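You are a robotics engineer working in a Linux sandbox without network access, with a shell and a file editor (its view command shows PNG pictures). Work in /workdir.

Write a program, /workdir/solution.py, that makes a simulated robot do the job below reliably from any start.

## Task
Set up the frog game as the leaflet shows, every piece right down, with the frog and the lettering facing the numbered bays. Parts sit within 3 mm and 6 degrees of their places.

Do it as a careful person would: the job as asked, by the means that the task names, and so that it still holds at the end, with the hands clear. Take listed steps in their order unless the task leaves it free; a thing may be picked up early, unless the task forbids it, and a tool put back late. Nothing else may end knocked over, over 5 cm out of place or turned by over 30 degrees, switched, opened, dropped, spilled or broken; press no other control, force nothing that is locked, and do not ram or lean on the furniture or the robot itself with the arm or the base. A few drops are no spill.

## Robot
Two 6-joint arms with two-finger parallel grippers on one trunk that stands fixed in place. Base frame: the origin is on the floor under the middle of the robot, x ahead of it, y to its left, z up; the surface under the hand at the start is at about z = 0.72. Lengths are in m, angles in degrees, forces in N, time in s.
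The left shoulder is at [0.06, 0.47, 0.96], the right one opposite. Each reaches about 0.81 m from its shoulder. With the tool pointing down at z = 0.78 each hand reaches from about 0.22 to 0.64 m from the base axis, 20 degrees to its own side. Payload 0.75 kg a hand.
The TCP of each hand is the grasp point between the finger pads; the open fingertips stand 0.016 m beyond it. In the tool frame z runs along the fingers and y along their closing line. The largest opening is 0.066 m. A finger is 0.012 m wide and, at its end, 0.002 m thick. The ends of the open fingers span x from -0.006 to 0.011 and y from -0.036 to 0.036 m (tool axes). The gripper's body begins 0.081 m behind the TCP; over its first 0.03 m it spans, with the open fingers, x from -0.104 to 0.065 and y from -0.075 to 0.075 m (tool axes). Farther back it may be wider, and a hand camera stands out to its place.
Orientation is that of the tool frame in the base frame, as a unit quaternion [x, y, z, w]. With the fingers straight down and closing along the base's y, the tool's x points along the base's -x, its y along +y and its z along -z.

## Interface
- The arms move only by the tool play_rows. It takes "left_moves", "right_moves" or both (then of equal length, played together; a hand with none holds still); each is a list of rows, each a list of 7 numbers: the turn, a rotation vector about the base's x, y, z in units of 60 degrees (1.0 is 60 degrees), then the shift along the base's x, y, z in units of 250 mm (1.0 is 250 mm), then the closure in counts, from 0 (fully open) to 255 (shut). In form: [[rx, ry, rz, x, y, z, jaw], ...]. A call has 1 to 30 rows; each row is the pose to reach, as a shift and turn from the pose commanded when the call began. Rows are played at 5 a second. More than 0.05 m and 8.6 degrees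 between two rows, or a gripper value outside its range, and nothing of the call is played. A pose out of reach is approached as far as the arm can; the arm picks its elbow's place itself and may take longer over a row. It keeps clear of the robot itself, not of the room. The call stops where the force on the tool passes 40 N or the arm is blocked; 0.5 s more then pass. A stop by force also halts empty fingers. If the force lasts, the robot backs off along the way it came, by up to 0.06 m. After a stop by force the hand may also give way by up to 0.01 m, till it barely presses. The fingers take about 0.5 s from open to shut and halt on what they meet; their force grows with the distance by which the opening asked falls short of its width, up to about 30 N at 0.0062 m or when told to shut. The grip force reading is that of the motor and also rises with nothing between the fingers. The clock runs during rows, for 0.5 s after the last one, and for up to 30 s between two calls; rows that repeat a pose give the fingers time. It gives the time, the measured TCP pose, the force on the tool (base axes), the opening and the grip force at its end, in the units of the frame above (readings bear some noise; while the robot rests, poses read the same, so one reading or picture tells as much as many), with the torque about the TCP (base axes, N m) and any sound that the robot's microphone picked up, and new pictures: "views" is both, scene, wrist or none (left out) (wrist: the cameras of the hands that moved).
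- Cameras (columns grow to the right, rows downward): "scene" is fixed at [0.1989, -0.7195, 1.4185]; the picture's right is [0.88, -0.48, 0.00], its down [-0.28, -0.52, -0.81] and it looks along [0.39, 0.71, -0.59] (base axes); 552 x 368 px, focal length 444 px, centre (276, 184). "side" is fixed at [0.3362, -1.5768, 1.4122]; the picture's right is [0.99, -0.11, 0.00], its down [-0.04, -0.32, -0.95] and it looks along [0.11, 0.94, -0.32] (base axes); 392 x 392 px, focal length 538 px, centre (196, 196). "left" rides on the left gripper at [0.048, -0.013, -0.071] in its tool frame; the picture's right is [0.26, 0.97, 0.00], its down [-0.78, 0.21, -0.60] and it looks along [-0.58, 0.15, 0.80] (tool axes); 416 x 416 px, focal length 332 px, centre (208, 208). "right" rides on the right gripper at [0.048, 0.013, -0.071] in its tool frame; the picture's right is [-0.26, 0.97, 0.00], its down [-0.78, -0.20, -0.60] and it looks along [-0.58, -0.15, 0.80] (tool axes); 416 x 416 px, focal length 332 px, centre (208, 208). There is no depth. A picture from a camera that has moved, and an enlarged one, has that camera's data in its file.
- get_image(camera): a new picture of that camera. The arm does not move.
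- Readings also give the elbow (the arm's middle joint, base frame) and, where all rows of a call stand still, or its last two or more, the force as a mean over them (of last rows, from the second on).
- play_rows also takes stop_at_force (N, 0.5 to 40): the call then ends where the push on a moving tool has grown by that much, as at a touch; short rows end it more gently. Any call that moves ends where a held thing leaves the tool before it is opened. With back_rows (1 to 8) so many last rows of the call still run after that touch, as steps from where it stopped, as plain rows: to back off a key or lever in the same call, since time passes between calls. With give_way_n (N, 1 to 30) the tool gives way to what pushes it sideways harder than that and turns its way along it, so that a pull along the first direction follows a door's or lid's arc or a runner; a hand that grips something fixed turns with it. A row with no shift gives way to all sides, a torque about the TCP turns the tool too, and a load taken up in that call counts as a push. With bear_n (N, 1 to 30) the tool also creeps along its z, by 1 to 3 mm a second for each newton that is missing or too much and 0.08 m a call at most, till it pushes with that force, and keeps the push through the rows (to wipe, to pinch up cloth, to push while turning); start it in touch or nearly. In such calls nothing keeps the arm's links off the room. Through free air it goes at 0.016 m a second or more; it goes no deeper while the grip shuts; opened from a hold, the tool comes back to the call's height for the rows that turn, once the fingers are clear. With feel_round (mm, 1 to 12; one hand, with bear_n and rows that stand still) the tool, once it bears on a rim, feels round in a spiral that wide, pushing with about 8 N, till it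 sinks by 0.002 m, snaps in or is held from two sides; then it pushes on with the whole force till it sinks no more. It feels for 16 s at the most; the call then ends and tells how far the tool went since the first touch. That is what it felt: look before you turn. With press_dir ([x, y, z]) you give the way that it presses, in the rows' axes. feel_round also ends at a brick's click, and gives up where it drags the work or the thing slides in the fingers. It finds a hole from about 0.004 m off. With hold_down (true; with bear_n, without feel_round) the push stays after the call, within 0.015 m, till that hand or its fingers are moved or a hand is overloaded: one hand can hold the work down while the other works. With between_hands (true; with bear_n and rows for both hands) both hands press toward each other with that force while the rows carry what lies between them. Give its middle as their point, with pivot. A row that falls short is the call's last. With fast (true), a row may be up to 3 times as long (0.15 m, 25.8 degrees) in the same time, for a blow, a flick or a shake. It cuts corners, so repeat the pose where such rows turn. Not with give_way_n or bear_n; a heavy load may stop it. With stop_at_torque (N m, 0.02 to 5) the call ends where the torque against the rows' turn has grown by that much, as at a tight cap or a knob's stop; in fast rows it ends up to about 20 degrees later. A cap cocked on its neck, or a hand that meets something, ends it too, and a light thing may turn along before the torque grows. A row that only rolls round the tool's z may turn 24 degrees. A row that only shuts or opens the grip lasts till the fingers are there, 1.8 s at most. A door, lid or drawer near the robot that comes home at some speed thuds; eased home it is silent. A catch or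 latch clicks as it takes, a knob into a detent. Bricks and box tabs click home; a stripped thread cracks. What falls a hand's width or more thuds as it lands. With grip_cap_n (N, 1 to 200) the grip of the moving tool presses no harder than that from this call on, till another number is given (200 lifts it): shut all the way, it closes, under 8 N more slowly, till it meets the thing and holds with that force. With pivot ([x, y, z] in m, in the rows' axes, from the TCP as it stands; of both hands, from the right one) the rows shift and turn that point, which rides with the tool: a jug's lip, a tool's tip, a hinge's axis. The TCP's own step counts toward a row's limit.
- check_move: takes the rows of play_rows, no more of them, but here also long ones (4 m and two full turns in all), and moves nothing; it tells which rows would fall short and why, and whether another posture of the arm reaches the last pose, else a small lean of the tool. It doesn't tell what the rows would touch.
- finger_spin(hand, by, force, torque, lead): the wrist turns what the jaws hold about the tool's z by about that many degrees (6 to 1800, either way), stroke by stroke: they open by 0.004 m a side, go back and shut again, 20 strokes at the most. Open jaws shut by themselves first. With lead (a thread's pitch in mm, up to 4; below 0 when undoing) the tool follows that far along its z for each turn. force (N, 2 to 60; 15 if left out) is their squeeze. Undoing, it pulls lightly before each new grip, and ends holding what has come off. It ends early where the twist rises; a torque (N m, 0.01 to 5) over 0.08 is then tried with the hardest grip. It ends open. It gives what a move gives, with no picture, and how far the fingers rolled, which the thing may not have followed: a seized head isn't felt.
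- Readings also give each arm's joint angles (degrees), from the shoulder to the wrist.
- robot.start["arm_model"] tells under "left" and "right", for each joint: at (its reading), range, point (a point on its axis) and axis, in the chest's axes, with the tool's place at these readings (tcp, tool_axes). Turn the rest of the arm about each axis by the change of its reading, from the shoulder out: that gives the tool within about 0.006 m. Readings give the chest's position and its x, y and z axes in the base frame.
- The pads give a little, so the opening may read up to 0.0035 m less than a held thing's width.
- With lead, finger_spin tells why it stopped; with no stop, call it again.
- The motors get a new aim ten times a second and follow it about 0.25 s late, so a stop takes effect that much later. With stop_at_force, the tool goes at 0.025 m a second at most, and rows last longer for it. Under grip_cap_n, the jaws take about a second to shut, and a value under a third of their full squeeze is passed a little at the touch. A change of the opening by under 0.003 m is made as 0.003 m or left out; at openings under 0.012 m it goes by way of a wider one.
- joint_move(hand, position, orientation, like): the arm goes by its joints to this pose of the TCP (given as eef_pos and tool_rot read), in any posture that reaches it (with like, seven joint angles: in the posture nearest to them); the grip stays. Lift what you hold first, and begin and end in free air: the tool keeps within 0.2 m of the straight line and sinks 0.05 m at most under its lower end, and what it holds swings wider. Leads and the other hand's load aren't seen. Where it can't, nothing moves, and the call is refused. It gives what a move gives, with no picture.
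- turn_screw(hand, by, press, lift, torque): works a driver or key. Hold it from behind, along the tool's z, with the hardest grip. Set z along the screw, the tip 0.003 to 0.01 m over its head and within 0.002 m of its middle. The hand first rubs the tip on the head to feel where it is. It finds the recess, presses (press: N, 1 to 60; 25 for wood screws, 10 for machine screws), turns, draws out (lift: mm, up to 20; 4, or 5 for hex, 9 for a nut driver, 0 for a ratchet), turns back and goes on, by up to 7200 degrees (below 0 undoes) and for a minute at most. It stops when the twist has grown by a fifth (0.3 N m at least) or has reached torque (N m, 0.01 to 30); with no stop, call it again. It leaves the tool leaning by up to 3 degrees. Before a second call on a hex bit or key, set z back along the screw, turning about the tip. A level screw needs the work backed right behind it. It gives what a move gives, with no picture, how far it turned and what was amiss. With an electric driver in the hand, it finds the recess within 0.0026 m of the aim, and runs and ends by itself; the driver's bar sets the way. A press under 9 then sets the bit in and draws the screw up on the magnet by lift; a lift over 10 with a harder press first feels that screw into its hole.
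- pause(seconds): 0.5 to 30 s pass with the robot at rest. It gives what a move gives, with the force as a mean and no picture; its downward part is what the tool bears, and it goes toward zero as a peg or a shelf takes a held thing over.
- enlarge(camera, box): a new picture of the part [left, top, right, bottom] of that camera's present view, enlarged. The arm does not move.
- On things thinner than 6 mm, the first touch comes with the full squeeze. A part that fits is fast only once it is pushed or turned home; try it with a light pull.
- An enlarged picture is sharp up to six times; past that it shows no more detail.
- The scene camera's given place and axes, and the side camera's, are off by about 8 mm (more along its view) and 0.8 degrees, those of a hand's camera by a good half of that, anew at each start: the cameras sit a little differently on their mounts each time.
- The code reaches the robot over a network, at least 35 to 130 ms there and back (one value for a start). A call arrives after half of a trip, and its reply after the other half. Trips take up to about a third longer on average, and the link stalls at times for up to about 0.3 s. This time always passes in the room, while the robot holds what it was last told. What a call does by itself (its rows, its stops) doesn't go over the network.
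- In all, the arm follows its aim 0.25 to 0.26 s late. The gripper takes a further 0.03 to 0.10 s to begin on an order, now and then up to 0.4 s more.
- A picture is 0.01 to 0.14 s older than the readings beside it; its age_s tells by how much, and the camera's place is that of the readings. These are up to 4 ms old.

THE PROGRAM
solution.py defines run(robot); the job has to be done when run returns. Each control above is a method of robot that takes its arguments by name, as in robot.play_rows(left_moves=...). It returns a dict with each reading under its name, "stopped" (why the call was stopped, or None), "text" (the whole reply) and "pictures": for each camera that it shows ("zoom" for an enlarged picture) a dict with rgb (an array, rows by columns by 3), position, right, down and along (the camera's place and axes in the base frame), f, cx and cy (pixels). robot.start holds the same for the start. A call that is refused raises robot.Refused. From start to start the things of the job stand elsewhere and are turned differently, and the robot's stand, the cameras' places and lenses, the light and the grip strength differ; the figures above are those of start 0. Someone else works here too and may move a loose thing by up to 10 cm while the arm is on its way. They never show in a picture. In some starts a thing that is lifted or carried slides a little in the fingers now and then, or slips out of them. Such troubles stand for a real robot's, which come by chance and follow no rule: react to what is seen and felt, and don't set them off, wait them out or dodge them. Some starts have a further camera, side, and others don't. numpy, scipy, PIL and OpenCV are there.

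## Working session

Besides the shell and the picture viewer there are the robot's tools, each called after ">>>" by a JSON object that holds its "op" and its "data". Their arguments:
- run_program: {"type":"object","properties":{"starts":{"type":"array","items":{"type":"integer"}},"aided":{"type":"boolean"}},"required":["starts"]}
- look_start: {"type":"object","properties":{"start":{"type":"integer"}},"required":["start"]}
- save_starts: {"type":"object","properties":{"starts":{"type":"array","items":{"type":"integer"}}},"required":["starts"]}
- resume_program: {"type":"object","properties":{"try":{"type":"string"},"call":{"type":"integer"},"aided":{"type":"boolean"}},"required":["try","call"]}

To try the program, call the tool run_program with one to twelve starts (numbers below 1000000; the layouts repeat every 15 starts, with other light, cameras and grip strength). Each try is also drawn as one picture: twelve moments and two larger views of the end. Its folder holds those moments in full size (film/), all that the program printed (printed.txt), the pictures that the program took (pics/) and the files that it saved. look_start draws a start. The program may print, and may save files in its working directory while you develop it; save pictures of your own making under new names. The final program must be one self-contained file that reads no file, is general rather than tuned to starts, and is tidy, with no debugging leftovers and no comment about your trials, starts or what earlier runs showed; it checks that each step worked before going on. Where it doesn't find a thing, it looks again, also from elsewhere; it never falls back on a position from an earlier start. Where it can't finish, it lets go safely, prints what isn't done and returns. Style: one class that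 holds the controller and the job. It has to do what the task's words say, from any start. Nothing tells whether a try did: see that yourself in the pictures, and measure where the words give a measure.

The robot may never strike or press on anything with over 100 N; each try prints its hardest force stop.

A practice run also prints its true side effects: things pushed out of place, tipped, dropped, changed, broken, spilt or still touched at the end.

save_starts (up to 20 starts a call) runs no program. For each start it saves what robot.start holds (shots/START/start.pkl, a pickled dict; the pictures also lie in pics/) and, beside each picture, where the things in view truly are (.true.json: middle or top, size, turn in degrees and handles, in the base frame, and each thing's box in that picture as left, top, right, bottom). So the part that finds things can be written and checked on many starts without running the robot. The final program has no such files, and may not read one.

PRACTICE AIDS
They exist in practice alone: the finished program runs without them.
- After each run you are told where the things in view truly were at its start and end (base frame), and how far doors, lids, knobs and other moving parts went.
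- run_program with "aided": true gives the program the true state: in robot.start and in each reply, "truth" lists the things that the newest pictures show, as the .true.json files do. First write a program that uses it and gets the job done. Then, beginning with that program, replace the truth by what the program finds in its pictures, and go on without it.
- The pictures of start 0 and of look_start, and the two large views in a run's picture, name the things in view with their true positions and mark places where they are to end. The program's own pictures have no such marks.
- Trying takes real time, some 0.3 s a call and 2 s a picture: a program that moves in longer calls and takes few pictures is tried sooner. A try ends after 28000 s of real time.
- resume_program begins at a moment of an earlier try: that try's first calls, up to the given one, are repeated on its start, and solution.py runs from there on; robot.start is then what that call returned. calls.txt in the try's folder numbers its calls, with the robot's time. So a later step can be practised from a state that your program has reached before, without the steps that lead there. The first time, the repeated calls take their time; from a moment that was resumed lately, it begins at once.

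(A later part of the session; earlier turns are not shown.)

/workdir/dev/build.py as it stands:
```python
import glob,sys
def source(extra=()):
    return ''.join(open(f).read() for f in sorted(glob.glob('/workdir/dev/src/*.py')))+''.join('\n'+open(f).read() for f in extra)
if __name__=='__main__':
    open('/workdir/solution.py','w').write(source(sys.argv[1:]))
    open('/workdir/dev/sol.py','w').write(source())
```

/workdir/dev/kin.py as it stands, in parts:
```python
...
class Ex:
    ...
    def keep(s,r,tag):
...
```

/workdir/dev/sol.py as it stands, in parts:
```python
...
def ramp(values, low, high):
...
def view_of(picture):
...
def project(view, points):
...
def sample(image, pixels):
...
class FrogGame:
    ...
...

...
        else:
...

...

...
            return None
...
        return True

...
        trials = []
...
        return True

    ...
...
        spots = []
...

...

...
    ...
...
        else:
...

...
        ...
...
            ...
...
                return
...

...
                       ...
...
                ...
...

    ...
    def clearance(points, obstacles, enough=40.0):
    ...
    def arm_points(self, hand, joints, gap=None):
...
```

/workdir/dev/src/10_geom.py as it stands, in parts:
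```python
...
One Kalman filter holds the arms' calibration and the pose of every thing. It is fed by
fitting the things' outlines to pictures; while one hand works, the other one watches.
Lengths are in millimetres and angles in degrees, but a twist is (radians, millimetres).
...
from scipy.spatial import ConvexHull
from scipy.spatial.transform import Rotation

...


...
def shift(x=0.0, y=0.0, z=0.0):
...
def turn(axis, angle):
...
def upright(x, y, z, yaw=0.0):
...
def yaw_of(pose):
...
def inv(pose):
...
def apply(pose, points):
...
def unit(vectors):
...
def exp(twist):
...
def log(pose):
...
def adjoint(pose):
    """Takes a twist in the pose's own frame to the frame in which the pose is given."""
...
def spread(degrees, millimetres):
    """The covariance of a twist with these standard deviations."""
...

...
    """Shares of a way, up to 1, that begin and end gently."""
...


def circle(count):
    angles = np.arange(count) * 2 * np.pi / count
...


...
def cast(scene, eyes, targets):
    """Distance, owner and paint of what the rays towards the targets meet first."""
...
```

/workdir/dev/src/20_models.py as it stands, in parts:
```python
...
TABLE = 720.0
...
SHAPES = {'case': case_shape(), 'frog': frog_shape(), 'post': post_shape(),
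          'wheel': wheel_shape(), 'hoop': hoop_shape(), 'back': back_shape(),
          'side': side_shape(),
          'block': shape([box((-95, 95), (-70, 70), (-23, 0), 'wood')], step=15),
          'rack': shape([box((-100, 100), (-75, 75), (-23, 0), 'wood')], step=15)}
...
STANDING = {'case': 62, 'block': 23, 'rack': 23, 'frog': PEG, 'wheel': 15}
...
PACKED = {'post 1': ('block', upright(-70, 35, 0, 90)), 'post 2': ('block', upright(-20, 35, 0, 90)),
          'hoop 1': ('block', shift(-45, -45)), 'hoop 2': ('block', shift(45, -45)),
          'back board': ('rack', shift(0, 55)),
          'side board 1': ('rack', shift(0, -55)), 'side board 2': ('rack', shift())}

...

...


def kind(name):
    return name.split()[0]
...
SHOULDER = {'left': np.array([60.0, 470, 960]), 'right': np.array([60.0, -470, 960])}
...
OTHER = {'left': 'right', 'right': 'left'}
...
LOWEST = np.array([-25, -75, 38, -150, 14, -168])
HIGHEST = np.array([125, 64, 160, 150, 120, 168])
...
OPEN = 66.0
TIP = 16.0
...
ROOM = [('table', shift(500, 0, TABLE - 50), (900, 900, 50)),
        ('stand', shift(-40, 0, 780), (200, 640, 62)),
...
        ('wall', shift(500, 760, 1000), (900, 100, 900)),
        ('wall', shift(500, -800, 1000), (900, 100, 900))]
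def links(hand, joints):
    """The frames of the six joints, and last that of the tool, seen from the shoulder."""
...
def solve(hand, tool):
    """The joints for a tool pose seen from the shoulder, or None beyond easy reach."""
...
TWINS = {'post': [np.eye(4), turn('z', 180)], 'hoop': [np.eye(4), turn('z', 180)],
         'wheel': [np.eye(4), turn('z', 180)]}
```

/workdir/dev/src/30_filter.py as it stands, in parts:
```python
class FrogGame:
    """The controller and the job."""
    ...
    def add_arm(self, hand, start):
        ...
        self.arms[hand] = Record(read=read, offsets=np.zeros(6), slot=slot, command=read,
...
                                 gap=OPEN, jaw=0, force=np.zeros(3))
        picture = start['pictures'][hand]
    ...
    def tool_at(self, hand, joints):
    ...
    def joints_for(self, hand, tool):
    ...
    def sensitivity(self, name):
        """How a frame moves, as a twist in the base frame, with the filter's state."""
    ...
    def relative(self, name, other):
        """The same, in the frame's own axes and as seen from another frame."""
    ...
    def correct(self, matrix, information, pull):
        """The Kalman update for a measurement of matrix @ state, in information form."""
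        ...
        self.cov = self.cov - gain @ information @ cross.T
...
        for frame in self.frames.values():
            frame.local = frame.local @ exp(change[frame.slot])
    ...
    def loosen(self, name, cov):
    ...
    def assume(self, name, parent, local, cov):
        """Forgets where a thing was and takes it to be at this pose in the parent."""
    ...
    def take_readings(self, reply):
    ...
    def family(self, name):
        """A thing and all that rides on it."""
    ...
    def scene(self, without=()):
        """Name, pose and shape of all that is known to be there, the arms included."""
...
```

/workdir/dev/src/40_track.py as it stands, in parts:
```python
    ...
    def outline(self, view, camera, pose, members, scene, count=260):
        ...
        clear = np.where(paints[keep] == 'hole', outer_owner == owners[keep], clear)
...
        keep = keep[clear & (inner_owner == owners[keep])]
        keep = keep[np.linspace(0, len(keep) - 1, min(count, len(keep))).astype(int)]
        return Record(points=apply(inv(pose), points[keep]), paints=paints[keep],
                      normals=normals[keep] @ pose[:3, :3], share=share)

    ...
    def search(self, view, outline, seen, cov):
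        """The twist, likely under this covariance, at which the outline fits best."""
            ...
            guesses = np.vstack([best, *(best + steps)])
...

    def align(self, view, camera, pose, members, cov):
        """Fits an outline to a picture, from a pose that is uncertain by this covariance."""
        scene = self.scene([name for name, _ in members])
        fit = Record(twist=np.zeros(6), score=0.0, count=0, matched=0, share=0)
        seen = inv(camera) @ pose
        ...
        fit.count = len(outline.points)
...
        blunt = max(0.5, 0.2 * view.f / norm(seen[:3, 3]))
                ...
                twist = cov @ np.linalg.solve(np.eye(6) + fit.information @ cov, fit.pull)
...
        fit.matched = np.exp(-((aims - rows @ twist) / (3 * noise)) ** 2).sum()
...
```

```bash
cd /workdir && cat > dev/src/60_move.py <<'E'
    # ----------------------------------------------------------------------- moving

    def lag(self, hand, joints, heading):
        """How far each joint's command has to lead it, going this way, against friction."""
        load = norm(links(hand, joints)[3][:2, 3]) / 80
        rising = np.array([0.12, -0.1 - 0.03 * load, -0.15, 0.12, 0.12, 0.12])
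        falling = np.array([-0.12, -0.4 - 0.2 * load, -0.8, -0.12, -0.12, -0.12])
        learnt = self.arms[hand].learnt
        return np.where(heading > 0, rising + learnt[1], falling + learnt[0])

    def play(self, hand, commands, **options):
        """Plays joint commands, one a row; tells whether all of them ran."""
        arm = self.arms[hand]
        path = [arm.command]
        for command in commands:
            count = int(np.abs(command - path[-1]) @ PACE / 1.2) + 1
            path += list(np.linspace(path[-1], command, count + 1)[1:])
        for first in range(1, len(path), 30):
            before = links(hand, arm.command)[-1]
            tools = [links(hand, command)[-1] for command in path[first:first + 30]]
            rows = [np.r_[np.degrees(log(tool @ inv(before))[:3]) / 60,
                          (tool - before)[:3, 3] / 250, arm.jaw].tolist() for tool in tools]
            reply = self.take_readings(self.robot.play_rows(**{hand + '_moves': rows}, **options))
            arm.command = path[first + len(rows) - 1]
            if reply['stopped'] or any('out of reach' in key for key in reply):
                arm.command, arm.in_step = arm.read, False
                return False
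        return True

    def synchronise(self, hand):
        """Makes the robot's own idea of the commanded pose the same as ours."""
        arm = self.arms[hand]
        command = arm.read + (self.lag(hand, arm.read, 1) + self.lag(hand, arm.read, -1)) / 2
        tool = shift(*SHOULDER[hand]) @ links(hand, command)[-1]
        try:
            self.take_readings(self.robot.joint_move(
                hand=hand, position=(tool[:3, 3] / 1000).tolist(),
                orientation=Rotation.from_matrix(tool[:3, :3]).as_quat().tolist(),
                like=np.insert(command, 2, 0).tolist()))
        except self.robot.Refused:
            return
        arm.command, arm.in_step = command, True

    def follow(self, hand, path, rest=3, **options):
        """Takes the true joints along a path, making up for their offsets and friction."""
        arm = self.arms[hand]
        last, commands = self.joints(hand), []
        for joints in path:
            moving = np.abs(joints - last) > 0.05
            arm.heading = np.where(moving, np.sign(joints - last), arm.heading)
            last = np.where(moving, joints, last)
            commands.append(joints - arm.offsets + self.lag(hand, joints, arm.heading))
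        return self.play(hand, commands + commands[-1:] * rest, **options)

    def glide(self, hand, tool, speed=30.0, rest=4):
        """A straight move through free air, which also teaches the joints' present lag."""
        arm, start = self.arms[hand], self.joints(hand)
        origin = self.tool_at(hand, start)
        twist = log(inv(origin) @ tool)
        count = int(max(norm(twist[3:]), 200 * norm(twist[:3])) * 5 / speed) + 2
        path = [self.joints_for(hand, origin @ exp(twist * share)) for share in eased(count)]
        if path[-1] is None:
            raise Setback('that is out of reach')
        if not self.follow(hand, [joints for joints in path if joints is not None], rest):
            raise Setback('the arm was stopped')
        miss = np.clip(path[-1] - self.joints(hand), -0.3, 0.3) * (np.abs(path[-1] - start) > 0.3)
        arm.learnt[(arm.heading > 0).astype(int), range(6)] += 0.6 * miss
        arm.learnt = np.clip(arm.learnt, -0.9, 0.9)

    def set_gap(self, hand, gap, rest=4):
        arm = self.arms[hand]
        arm.jaw = float(np.clip(255 * (1 - gap / OPEN), 0, 255))
        self.play(hand, [arm.command] * rest)

    def route(self, hand, goal):
        """Corners of a joint path that keeps the arm and its load clear, or None."""
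        load = self.family(hand + ' grip')[1:]
        obstacles = self.obstacles([hand, *load])
        carried = [apply(inv(self.pose(hand)) @ self.pose(name), SHAPES[kind(name)].skin)
                   for name in load]

        def room(joints):
            points = [apply(self.tool_at(hand, joints), skin) for skin in carried]
            return self.clearance(np.vstack([self.arm_points(hand, joints), *points]), obstacles)

        def clear(corners):
            for a, b in zip(corners, corners[1:]):
                length, done = 45 * np.abs(b - a) @ PACE + 1e-6, 0
                while done < length:
                    joints = a + (b - a) * done / length
                    need = min(20, *(slack - 3 + 6 * np.abs(joints - end) @ PACE
                                     for end, slack in ends))
                    spare = room(joints) - need
                    if spare < 0:
                        return False
                    done += spare + 14
            return True

        def raised(joints, angle):
            return np.clip(joints + [0, -angle, angle / 3, 0, angle * 2 / 3, 0], LOWEST, HIGHEST)

        start = self.joints(hand)
        ends = [(start, room(start)), (goal, room(goal))]
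        if clear([start, goal]):
            return [start, goal]
        for attempt, angle in enumerate([8, 16, 28, 40] * 8):
            corners = [start, raised(start, angle), raised(goal, angle), goal]
            if attempt > 3:
                middle = raised((start + goal) / 2, 40) + self.random.normal(size=6) * 18
                corners.insert(2, np.clip(middle, LOWEST, HIGHEST))
            if clear(corners):
                return corners
        return None

    def travel(self, hand, goal, may_ask=True):
        """Goes to a posture round all that is known, sending the other arm away if need be."""
        if not self.arms[hand].in_step:
            self.synchronise(hand)
        if may_ask:
            self.make_way(hand, [goal])
        corners = self.route(hand, goal)
        if corners is None and may_ask:
            self.travel(OTHER[hand], REST, False)
            corners = self.route(hand, goal)
        if corners is None:
            raise Setback('there is no clear way')
        path = [a + (b - a) * share for a, b in zip(corners, corners[1:])
                for share in eased(int(1.3 * np.abs(b - a) @ PACE) + 3)]
        if not self.follow(hand, path):
            raise Setback('the arm was stopped')

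    def make_way(self, hand, postures):
        """Sends the other arm to rest if it is near any of these postures."""
        other = self.obstacles([hand, *self.things, *(name for name, _, _ in ROOM)])
        if any(self.clearance(self.arm_points(hand, joints), other) < 35 for joints in postures):
            self.travel(OTHER[hand], REST, False)

E
cat > dev/src/45_look.py <<'E'
    def members(self, name):
        """The things whose outlines show where this one is, with their poses in it."""
        names = [name] if name == 'case' else self.family(name)
        return [(member, inv(self.pose(name)) @ self.pose(member)) for member in names]

    def slack(self, name):
        """How a thing may have moved unnoticed: on the table, in the fingers or in its seat."""
        parent = self.frames[name].parent
        if parent is None:
            axes, cov = np.eye(4), spread((0, 0, 5), (12, 12, 0))
        elif parent.endswith('grip'):
            axes, cov = self.pose(parent), spread((2, 7, 2), (4, 0.3, 4))
        else:
            axes, cov = self.pose(parent), spread(3, (2, 2, 4))
        if parent is None or parent in self.things:
            axes[:3, 3] = self.pose(name)[:3, 3]
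        into = adjoint(inv(self.pose(name)) @ axes)
        return into @ cov @ into.T

    def observe(self, view, hand, name):
        """Corrects the filter by one thing in one picture.

        Tells whether it is there, or None if too little of it is in sight."""
        camera, pose, members = self.pose(hand + ' camera'), self.pose(name), self.members(name)
        floor = spread(0.4, 0.6) if len(members) > 1 else spread(6 / SHAPES[kind(name)].half.max(), 0.15)
        matrix = self.relative(name, hand + ' camera')
        cov = matrix @ self.cov @ matrix.T + floor
        fit, moved = self.align(view, camera, pose, members, 2 * cov), False
        if fit.count < 20:
            return None
        if fit.score < 0.85:
            wider = self.align(view, camera, pose, members, cov + self.slack(name))
            if wider.score > fit.score + 0.08 and wider.matched > fit.matched:
                fit, moved = wider, True
        if fit.score < 0.55:
            return False
        soften = np.linalg.inv(3 * np.eye(6) + fit.information @ floor)
        information, pull = soften @ fit.information, soften @ fit.pull
        surprise = np.linalg.solve(np.eye(6) + information @ cov, pull)
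        if moved or surprise @ cov @ surprise > 25:
            self.loosen(name, self.slack(name))
        self.correct(matrix, information, pull)
        return True

    def discover(self, view, hand, name):
        """Seeks a thing that stands anywhere on the table in this picture."""
        camera, form = self.pose(hand + ' camera'), SHAPES[name]
        members = self.members(name) if name in self.known else [(name, np.eye(4))] + [
            (part, local) for part, (holder, local) in PACKED.items() if holder == name]
        sway = spread((0.1, 0.1, 12), (0.3 * form.half[0], 0.3 * form.half[1], 4 if name == 'frog' else 0.3))
        trials = []
        for spot in self.blobs(view, camera, form, TABLE + STANDING[name] + form.centre[2]):
            for yaw in range(0, 180 if name in TWINS else 360, 30):
                pose = upright(*spot[:2], TABLE + STANDING[name], yaw)
                matrix = adjoint(inv(pose)) @ self.sensitivity(hand + ' camera')
                outline = self.outline(view, camera, pose, members, [], 110)
                if len(outline.points) > 20:
                    twist, merit = self.search(view, outline, inv(camera) @ pose, sway)
                    trials.append((merit * min(1, outline.share / 0.7), pose @ exp(twist * [0, 0, 1, 1, 1, 0]),
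                                   sway / 9 + matrix @ self.cov @ matrix.T))
        best, found = 0.62, None
        for _, pose, cov in sorted(trials, key=lambda trial: -trial[0])[:4]:
            fit = self.align(view, camera, pose, members, cov)
            if fit.count > 20 and fit.score * min(1, fit.share / 0.6) > best:
                best, found = fit.score * min(1, fit.share / 0.6), pose @ exp(fit.twist * [0, 0, 1, 1, 1, 0])
        if found is None:
            return False
        self.assume(name, None, found, sway + spread(0, (60, 60, 0)))
        for part, local in members[1:]:
            self.assume(part, name, local, SEATED[kind(part)])
        self.observe(view, hand, name)
        return True

    @staticmethod
    def blobs(view, camera, form, height):
        """Spots at this height where a patch of a thing's paint and size shows."""
        grid = np.mgrid[140:960:4, -640:640:4, :1][..., 0].transpose(1, 2, 0) + [0, 0, height]
        pixels = project(view, apply(inv(camera), grid))
        plan = sample(view.paints[form.paint], pixels) * ((pixels > 0) & (pixels < view.size)).all(2)
        radius = form.half[:2].mean() / 4
        patch = cv2.GaussianBlur(plan, (0, 0), 0.6 * radius) - cv2.GaussianBlur(plan, (0, 0), 1.5 * radius)
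        spots = []
        while len(spots) < 4 and patch.max() > 0.08:
            row, column = np.unravel_index(patch.argmax(), patch.shape)
            spots.append(grid[row, column])
            cv2.circle(patch, (int(column), int(row)), int(1.3 * radius), 0, -1)
        return spots

    def picture(self, hand, points=None):
        """A picture from a hand's camera, enlarged to just hold the points."""
        lens = self.arms[hand].lens
        if points is not None:
            pixels = project(lens, apply(inv(self.pose(hand + ' camera')), points))
            low, high = np.clip([pixels.min(0), pixels.max(0)], 0, lens.size)
            half = np.maximum(((high - low) / lens.size).max() * 0.5 + 0.08, 0.17) * lens.size
            if half[0] < 0.42 * lens.size[0]:
                middle = np.clip((low + high) / 2, half, lens.size - half)
                corners = np.r_[middle - half, middle + half].tolist()
                return view_of(self.robot.enlarge(camera=hand, box=corners)['pictures']['zoom'])
        return view_of(self.robot.get_image(camera=hand)['pictures'][hand])

    def face(self, hand, points, distance, elevation, earlier=(), ignore=()):
        """Takes a hand to where its camera sees the points, unlike in the earlier postures."""
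        target, mount = points.mean(0), self.frames[hand + ' camera'].local
        options = []
        for _ in range(2500):
            azimuth, roll = self.random.uniform(-180, 180, 2)
            camera = (upright(*target, azimuth) @ turn('y', 90 + self.random.uniform(*elevation))
                      @ turn('z', roll) @ shift(z=-self.random.uniform(*distance)) @ turn('x', -12))
            joints = self.joints_for(hand, camera @ inv(mount))
            if joints is not None and joints[2] > 46:
                options.append((joints, camera[:3, 3]))
                if len(options) == 90:
                    break
        if not options:
            return False
        postures, eyes = map(np.array, zip(*options))
        starts, ends = np.repeat(eyes, len(points), 0), np.tile(points, (len(eyes), 1))
        depth = cast(self.scene([hand, *ignore]), starts, ends)[0]
        merit = 4 * (depth > norm(ends - starts, axis=1) - 4).reshape(len(eyes), -1).mean(1)
        merit -= np.abs(postures - self.joints(hand)) @ PACE / 90
        if len(earlier):
            before = unit(np.array([(self.tool_at(hand, joints) @ mount)[:3, 3] for joints in earlier]) - target)
            apart = np.degrees(np.arccos(np.clip(unit(eyes - target) @ before.T, -1, 1)))
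            merit += 2 * ramp(apart.min(1), 0, 60)
            merit += ramp(norm(postures[:, None] - earlier, axis=2).min(1), 0, 100) * (len(earlier) > 1) * 2
        obstacles = self.obstacles([hand])
        lowest = TABLE + (110 if self.known == set(self.things) else 170)
        for joints in postures[np.argsort(-merit)]:
            skin = self.arm_points(hand, joints)
            if skin[:, 2].min() > lowest and self.clearance(skin, obstacles) > 35 and self.route(hand, joints):
                self.travel(hand, joints, False)
                return True
        return False

    def landmarks(self, name, pose=None):
        """A few points spread over a thing; of the case, over its deck."""
        if name == 'case':
            points = np.array([(*hole[:2], 0) for hole in SHAPES[name].holes])
        else:
            points = np.vstack([apply(local, SHAPES[kind(member)].skin) for member, local in self.members(name)])
            points = points[self.random.permutation(len(points))[:30]]
        return apply(self.pose(name) if pose is None else pose, points)

    def seek(self, names, hand=None):
        """Looks the table over, part by part, till these free-standing things are found."""
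        missing = list(names)
        spots = [np.array(spot) for spot in SURVEY]
        if names[0] in self.known:
            last = self.pose(names[0])[:2, 3]
            spots = [last, last] + sorted(spots, key=lambda spot: norm(spot - last))
        for spot in spots * 2:
            viewer = hand or ('left' if spot[1] > 0 else 'right')
            points = circle(12) * 130 + [*spot, TABLE + 70]
            if self.face(viewer, points, (340, 480), (45, 85), ignore=self.things):
                view = self.picture(viewer)
                missing = [name for name in missing if not self.discover(view, viewer, name)]
            if not missing:
                return
        raise Setback('cannot find: ' + ', '.join(missing))

    def inspect(self, hand, name, views=2):
        """Looks at a free-standing thing from several sides, and seeks it if it is gone."""
        earlier = []
        size = norm(SHAPES[kind(name)].half)
        for _ in range(views + 4):
            if not any(self.face(hand, self.landmarks(name), (160 + 0.6 * size, far + 0.6 * size), (low, 80),
                                 earlier, self.family(name)[name == 'case':])
                       for far, low in ((260, 35), (480, 20))):
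                raise Setback(f'cannot get a view of the {name}')
            seen = self.observe(self.picture(hand, self.landmarks(name)), hand, name)
            earlier.append(self.joints(hand))
            views -= bool(seen)
            if views == 0:
                return
            if seen is False and not self.discover(self.picture(hand), hand, name):
                self.seek([name], hand)
        raise Setback(f'cannot make out the {name}')

E
python3 - <<'E'
def sub(f,*P):
    f='dev/src/'+f;s=open(f).read()
    for a,b in zip(P[::2],P[1::2]):
        assert a in s,a;s=s.replace(a,b)
    open(f,'w').write(s)
sub('10_geom.py',"from scipy.spatial.transform import Rotation\n","from scipy.spatial.transform import Rotation\n\n# Raised where a step does not go as planned; the job then looks again and starts it anew.\nSetback = RuntimeError\n",
"def circle(count):","def eased(count):\n    \"\"\"Shares of a way, up to 1, that begin and end gently.\"\"\"\n    steps = np.minimum(np.minimum(np.arange(count) + 1, count - np.arange(count)), 4)\n    return steps.cumsum() / steps.sum()\n\n\ndef circle(count):")
sub('20_models.py',"OPEN = 66.0","REST = np.array([5.0, -45, 125, 0, 90, 0])\n# The share of a row that one degree of each joint takes at the most.\nPACE = np.array([0.33, 0.33, 0.22, 0.14, 0.14, 0.14])\nOPEN = 66.0",
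"        ('wall', shift(500, 760","        ('leaflet', shift(900, 20, 860), (170, 150, 140)),\n        ('wall', shift(500, 760",
"def kind(name):","# The play of a part in its socket.\nSEATED = {'frog': spread((0.2, 0.2, 1), 0.3), 'post': spread((1.2, 0.4, 1.5), 0.3),\n          'wheel': spread((20, 0.3, 0.6), 0.5), 'hoop': spread((0.8, 0.2, 0.5), 0.3),\n          'back': spread((0.8, 0.1, 0.2), 0.3), 'side': spread((0.8, 0.1, 0.3), 0.3)}\n\n# Parts of the table to look at in turn.\nSURVEY = [(450, -20), (520, -280), (520, 330), (680, -250), (330, -150), (450, 40), (660, 50),\n          (500, -450), (330, 300), (700, 330)]\n\n\ndef kind(name):")
sub('30_filter.py',"heading=np.zeros(6), gap=OPEN, jaw=0, force=np.zeros(3))","heading=np.ones(6), learnt=np.zeros((2, 6)), in_step=False,\n                                 gap=OPEN, jaw=0, force=np.zeros(3))",
"        self.cov = (self.cov + self.cov.T) / 2\n","        # A large correction is only as good as its linearisation.\n        self.cov = (self.cov + self.cov.T) / 2 + np.diag((0.06 * change) ** 2)\n")
sub('40_track.py',"        keep = keep[clear & (inner_owner == owners[keep])]\n","        share = np.isin(inner_owner, [name for name, _ in members]).sum() / len(points)\n        keep = keep[clear & (inner_owner == owners[keep])]\n","owners=owners[keep])","share=share)",
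"return root @ best[0]","return root @ best[0], merit.max()","twist = self.search(view, outline, seen, cov)","twist, _ = self.search(view, outline, seen, cov)","count=0, matched=0)","count=0, matched=0, share=0)","fit.twist, fit.count = twist, len(found)","fit.twist, fit.count, fit.share = twist, len(found), outline.share")
E
cat > dev/ed.py <<'E'
def sub(f,*P):
    import glob
    f=glob.glob('/workdir/dev/src/'+f+'*')[0];s=open(f).read()
    for a,b in zip(P[::2],P[1::2]):
        assert s.count(a)>=1,a;s=s.replace(a,b)
    open(f,'w').write(s)
def method(name,text):
    """replace a whole method or function"""
    import glob,re
    for f in glob.glob('/workdir/dev/src/*.py'):
        s=open(f).read();m=re.search(r'^( *)def %s\('%name,s,re.M)
        if m and len(m.group(1))<=4:
            e=re.search(r'^ {0,%d}\S'%len(m.group(1)),s[s.index('\n',m.start())+1:],re.M)
            e=len(s) if not e else s.index('\n',m.start())+1+e.start()
            open(f,'w').write(s[:m.start()]+(text.strip('\n')+('\n\n' if m.group(1) else '\n\n\n') if text else '')+s[e:]);return
    raise KeyError(name)
E
cat > dev/debug.py <<'E'
# ---- development trailer
import pickle, time, copy, traceback
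np.set_printoptions(suppress=True, linewidth=200, precision=2)
_U = np.r_[[57.3] * 3, 1, 1, 1]
_D = Record(n=0, calls=0, out=open('dbg.txt', 'w'), truth={}, t0=time.time(), time=0, g=None, pics=open('views.pkl', 'wb'))
def dbg(*a):
    print(f'[{_D.calls} {_D.time:.0f}s]', *[round(float(x), 2) if isinstance(x, float) else x for x in a], file=_D.out, flush=True)
class Spy:
    def __init__(s, robot): s.r = robot; s.start = robot.start; s.Refused = robot.Refused
    def __getattr__(s, k):
        def f(**kw):
            try: r = getattr(s.r, k)(**kw)
            except s.Refused as e:
                dbg('REFUSED', k, e); raise
            _D.calls += 1; _D.time = r.get('time', _D.time)
            odd = {x: r[x] for x in r if x not in s.start and x != 'truth' and 'mean' not in x}
            if r.get('stopped') or odd: dbg('REPLY', k, r.get('stopped'), odd, r.get('left_ft_force'), r.get('right_ft_force'))
            if r['pictures']:
                _D.n += 1; g = _D.g; _D.truth = r.get('truth', [])
                st = {a: b for a, b in g.__dict__.items() if a != 'robot'}
                st['arms'] = {h: Record(**{**a.__dict__, 'lens': Record(f=a.lens.f, centre=a.lens.centre, size=a.lens.size)}) for h, a in g.arms.items()}
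                pickle.dump(dict(n=_D.n, call=_D.calls, cam=kw.get('camera'), pic=list(r['pictures'].values())[0], truth=_D.truth, state=st), _D.pics); _D.pics.flush()
            return r
        return f
_TN = {'case': 'game case', 'block': 'block', 'rack': 'rack', 'frog': 'iron', 'post': 'post', 'wheel': 'wheel', 'hoop': 'hoop', 'back': 'back', 'side': 'side'}
def _err(g, name):
    T = [t for t in _D.truth if _TN[kind(name)] in t['name']]
    if not T: return ''
    c = apply(g.pose(name), SHAPES[kind(name)].centre); t = min(T, key=lambda t: norm(np.array(t['centre']) * 1000 - c))
    return f"err {(c - np.array(t['centre']) * 1000).round(1)} yaw {(yaw_of(g.pose(name)) - t['yaw'] + 45) % 90 - 45:.1f} tilt {t['tilt']}"
def _wrap(name, show):
    old = getattr(FrogGame, name)
    def new(g, *a, **k):
        t = time.process_time(); r = old(g, *a, **k); show(g, r, time.process_time() - t, *a); return r
    setattr(FrogGame, name, new)
_fits = []
_wrap('align', lambda g, r, t, *a: _fits.append(r))
def _obs(tag):
    def f(g, r, t, view, hand, name, *a):
        dbg(tag, f'#{_D.n}', hand, name, r, ' '.join(f'{x.score:.2f}/{x.count}' for x in _fits), (max(_fits, key=lambda x: x.score).twist * _U).round(1) if _fits else '', _err(g, name) if name in g.known else '', f'{t:.1f}s'); _fits.clear()
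    return f
_wrap('observe', _obs('obs')); _wrap('discover', _obs('DISCOVER'))
_wrap('face', lambda g, r, t, hand, *a: dbg('face', hand, r, g.joints(hand).round(), f'{t:.1f}s') if not r or t > 3 else 0)
_wrap('glide', lambda g, r, t, hand, tool, *a: dbg('glide', hand, (g.tool_at(hand, g.joints(hand)) - tool)[:3, 3], g.arms[hand].force))
def run(robot):
    g = _D.g = FrogGame(Spy(robot))
    try: (experiment(g) if 'experiment' in globals() else g.run())
    except Exception: dbg(traceback.format_exc()); print(traceback.format_exc()[-600:])
    for h, a in g.arms.items(): dbg(h, 'offsets', a.offsets, np.sqrt(np.diag(g.cov)[a.slot]), 'cam sd', np.sqrt(np.diag(g.cov)[g.frames[h + ' camera'].slot]) * _U, 'learnt', a.learnt.ravel())
    print('calls', _D.calls, 'pics', _D.n, 'cpu', round(time.process_time()))
E
cat > dev/x1.py <<'E'
def experiment(g):
    for h in OTHER: g.travel(h, REST, False)
    g.seek(['case'])
    for h in ('right','left'):
        g.inspect(h,'case',6); g.travel(h,REST,False)
    g.seek(['block','rack','frog','wheel'])
    for n in ('block','frog','wheel','rack'): g.inspect('left' if n=='rack' else 'right',n)
E
python3 dev/build.py dev/debug.py dev/x1.py
```

```text
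(no output)
```

>>> {"op": "run_program", "data": {"starts": [0,7], "aided": true}}

```text
start 0: the program ran to its end; ended at 400 s after 100 calls; force stops 0; side effects: none; picture: runs/009_start0/film.png
truly, at the start (base frame, m): frog game case middle [0.503, 0.09, 0.751], turned 3.0 degrees; back board middle [0.582, 0.419, 0.795], turned -75.0 degrees; side board middle [0.529, 0.404, 0.778], turned -75.0 degrees; side board middle [0.476, 0.389, 0.778], turned -75.0 degrees; brass hoop middle [0.443, -0.202, 0.763], turned -108.0 degrees; mill post middle [0.527, -0.203, 0.758], turned -108.0 degrees; brass hoop middle [0.416, -0.288, 0.763], turned -108.0 degrees; mill post middle [0.512, -0.25, 0.758], turned -108.0 degrees; mill wheel middle [0.53, -0.09, 0.735], turned -174.0 degrees; iron frog middle [0.779, -0.269, 0.765], turned 12.0 degrees; fittings block middle [0.472, -0.259, 0.731], turned -108.0 degrees
truly, at the end (base frame, m): frog game case middle [0.503, 0.09, 0.751], turned 3.0 degrees; back board middle [0.582, 0.419, 0.795], turned -75.0 degrees; side board middle [0.529, 0.404, 0.778], turned -75.0 degrees; side board middle [0.476, 0.389, 0.778], turned -75.0 degrees; brass hoop middle [0.443, -0.202, 0.763], turned -108.0 degrees; mill post middle [0.527, -0.203, 0.758], turned -108.0 degrees; brass hoop middle [0.416, -0.288, 0.763], turned -108.0 degrees; mill post middle [0.512, -0.25, 0.758], turned -108.0 degrees; mill wheel middle [0.53, -0.09, 0.735], turned -174.0 degrees; iron frog middle [0.779, -0.269, 0.765], turned 12.0 degrees; board rack middle [0.529, 0.404, 0.731], turned -75.0 degrees; fittings block middle [0.472, -0.259, 0.731], turned -108.0 degrees; leaflet middle [0.818, 0.082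, 0.853], turned -74.0 degrees
calls 100 pics 29 cpu 24

start 7: the program ran to its end; ended at 370 s after 90 calls; force stops 0; side effects: none; picture: runs/009_start7/film.png
truly, at the start (base frame, m): frog game case middle [0.547, 0.036, 0.751], turned -95.0 degrees; back board middle [0.53, 0.361, 0.795], turned -93.0 degrees; side board middle [0.476, 0.364, 0.778], turned -93.0 degrees; side board middle [0.421, 0.367, 0.778], turned -93.0 degrees; brass hoop middle [0.45, -0.202, 0.763], turned -98.0 degrees; mill post middle [0.533, -0.188, 0.758], turned -98.0 degrees; brass hoop middle [0.438, -0.291, 0.763], turned -98.0 degrees; mill post middle [0.526, -0.237, 0.758], turned -98.0 degrees; mill wheel middle [0.672, -0.223, 0.735], turned 69.0 degrees; iron frog middle [0.284, 0.004, 0.765], turned 97.0 degrees; fittings block middle [0.489, -0.252, 0.731], turned -98.0 degrees; board rack middle [0.476, 0.364, 0.731], turned -93.0 degrees
truly, at the end (base frame, m): frog game case middle [0.547, 0.036, 0.751], turned -95.0 degrees; back board middle [0.53, 0.361, 0.795], turned -93.0 degrees; side board middle [0.476, 0.364, 0.778], turned -93.0 degrees; side board middle [0.421, 0.367, 0.778], turned -93.0 degrees; brass hoop middle [0.45, -0.202, 0.763], turned -98.0 degrees; mill post middle [0.533, -0.188, 0.758], turned -98.0 degrees; brass hoop middle [0.438, -0.291, 0.763], turned -98.0 degrees; mill post middle [0.526, -0.237, 0.758], turned -98.0 degrees; mill wheel middle [0.672, -0.223, 0.735], turned 69.0 degrees; iron frog middle [0.284, 0.004, 0.765], turned 97.0 degrees; fittings block middle [0.489, -0.252, 0.731], turned -98.0 degrees; board rack middle [0.476, 0.364, 0.731], turned -93.0 degrees; leaflet middle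 [0.821, 0.153, 0.853], turned -93.0 degrees
calls 90 pics 23 cpu 15
```

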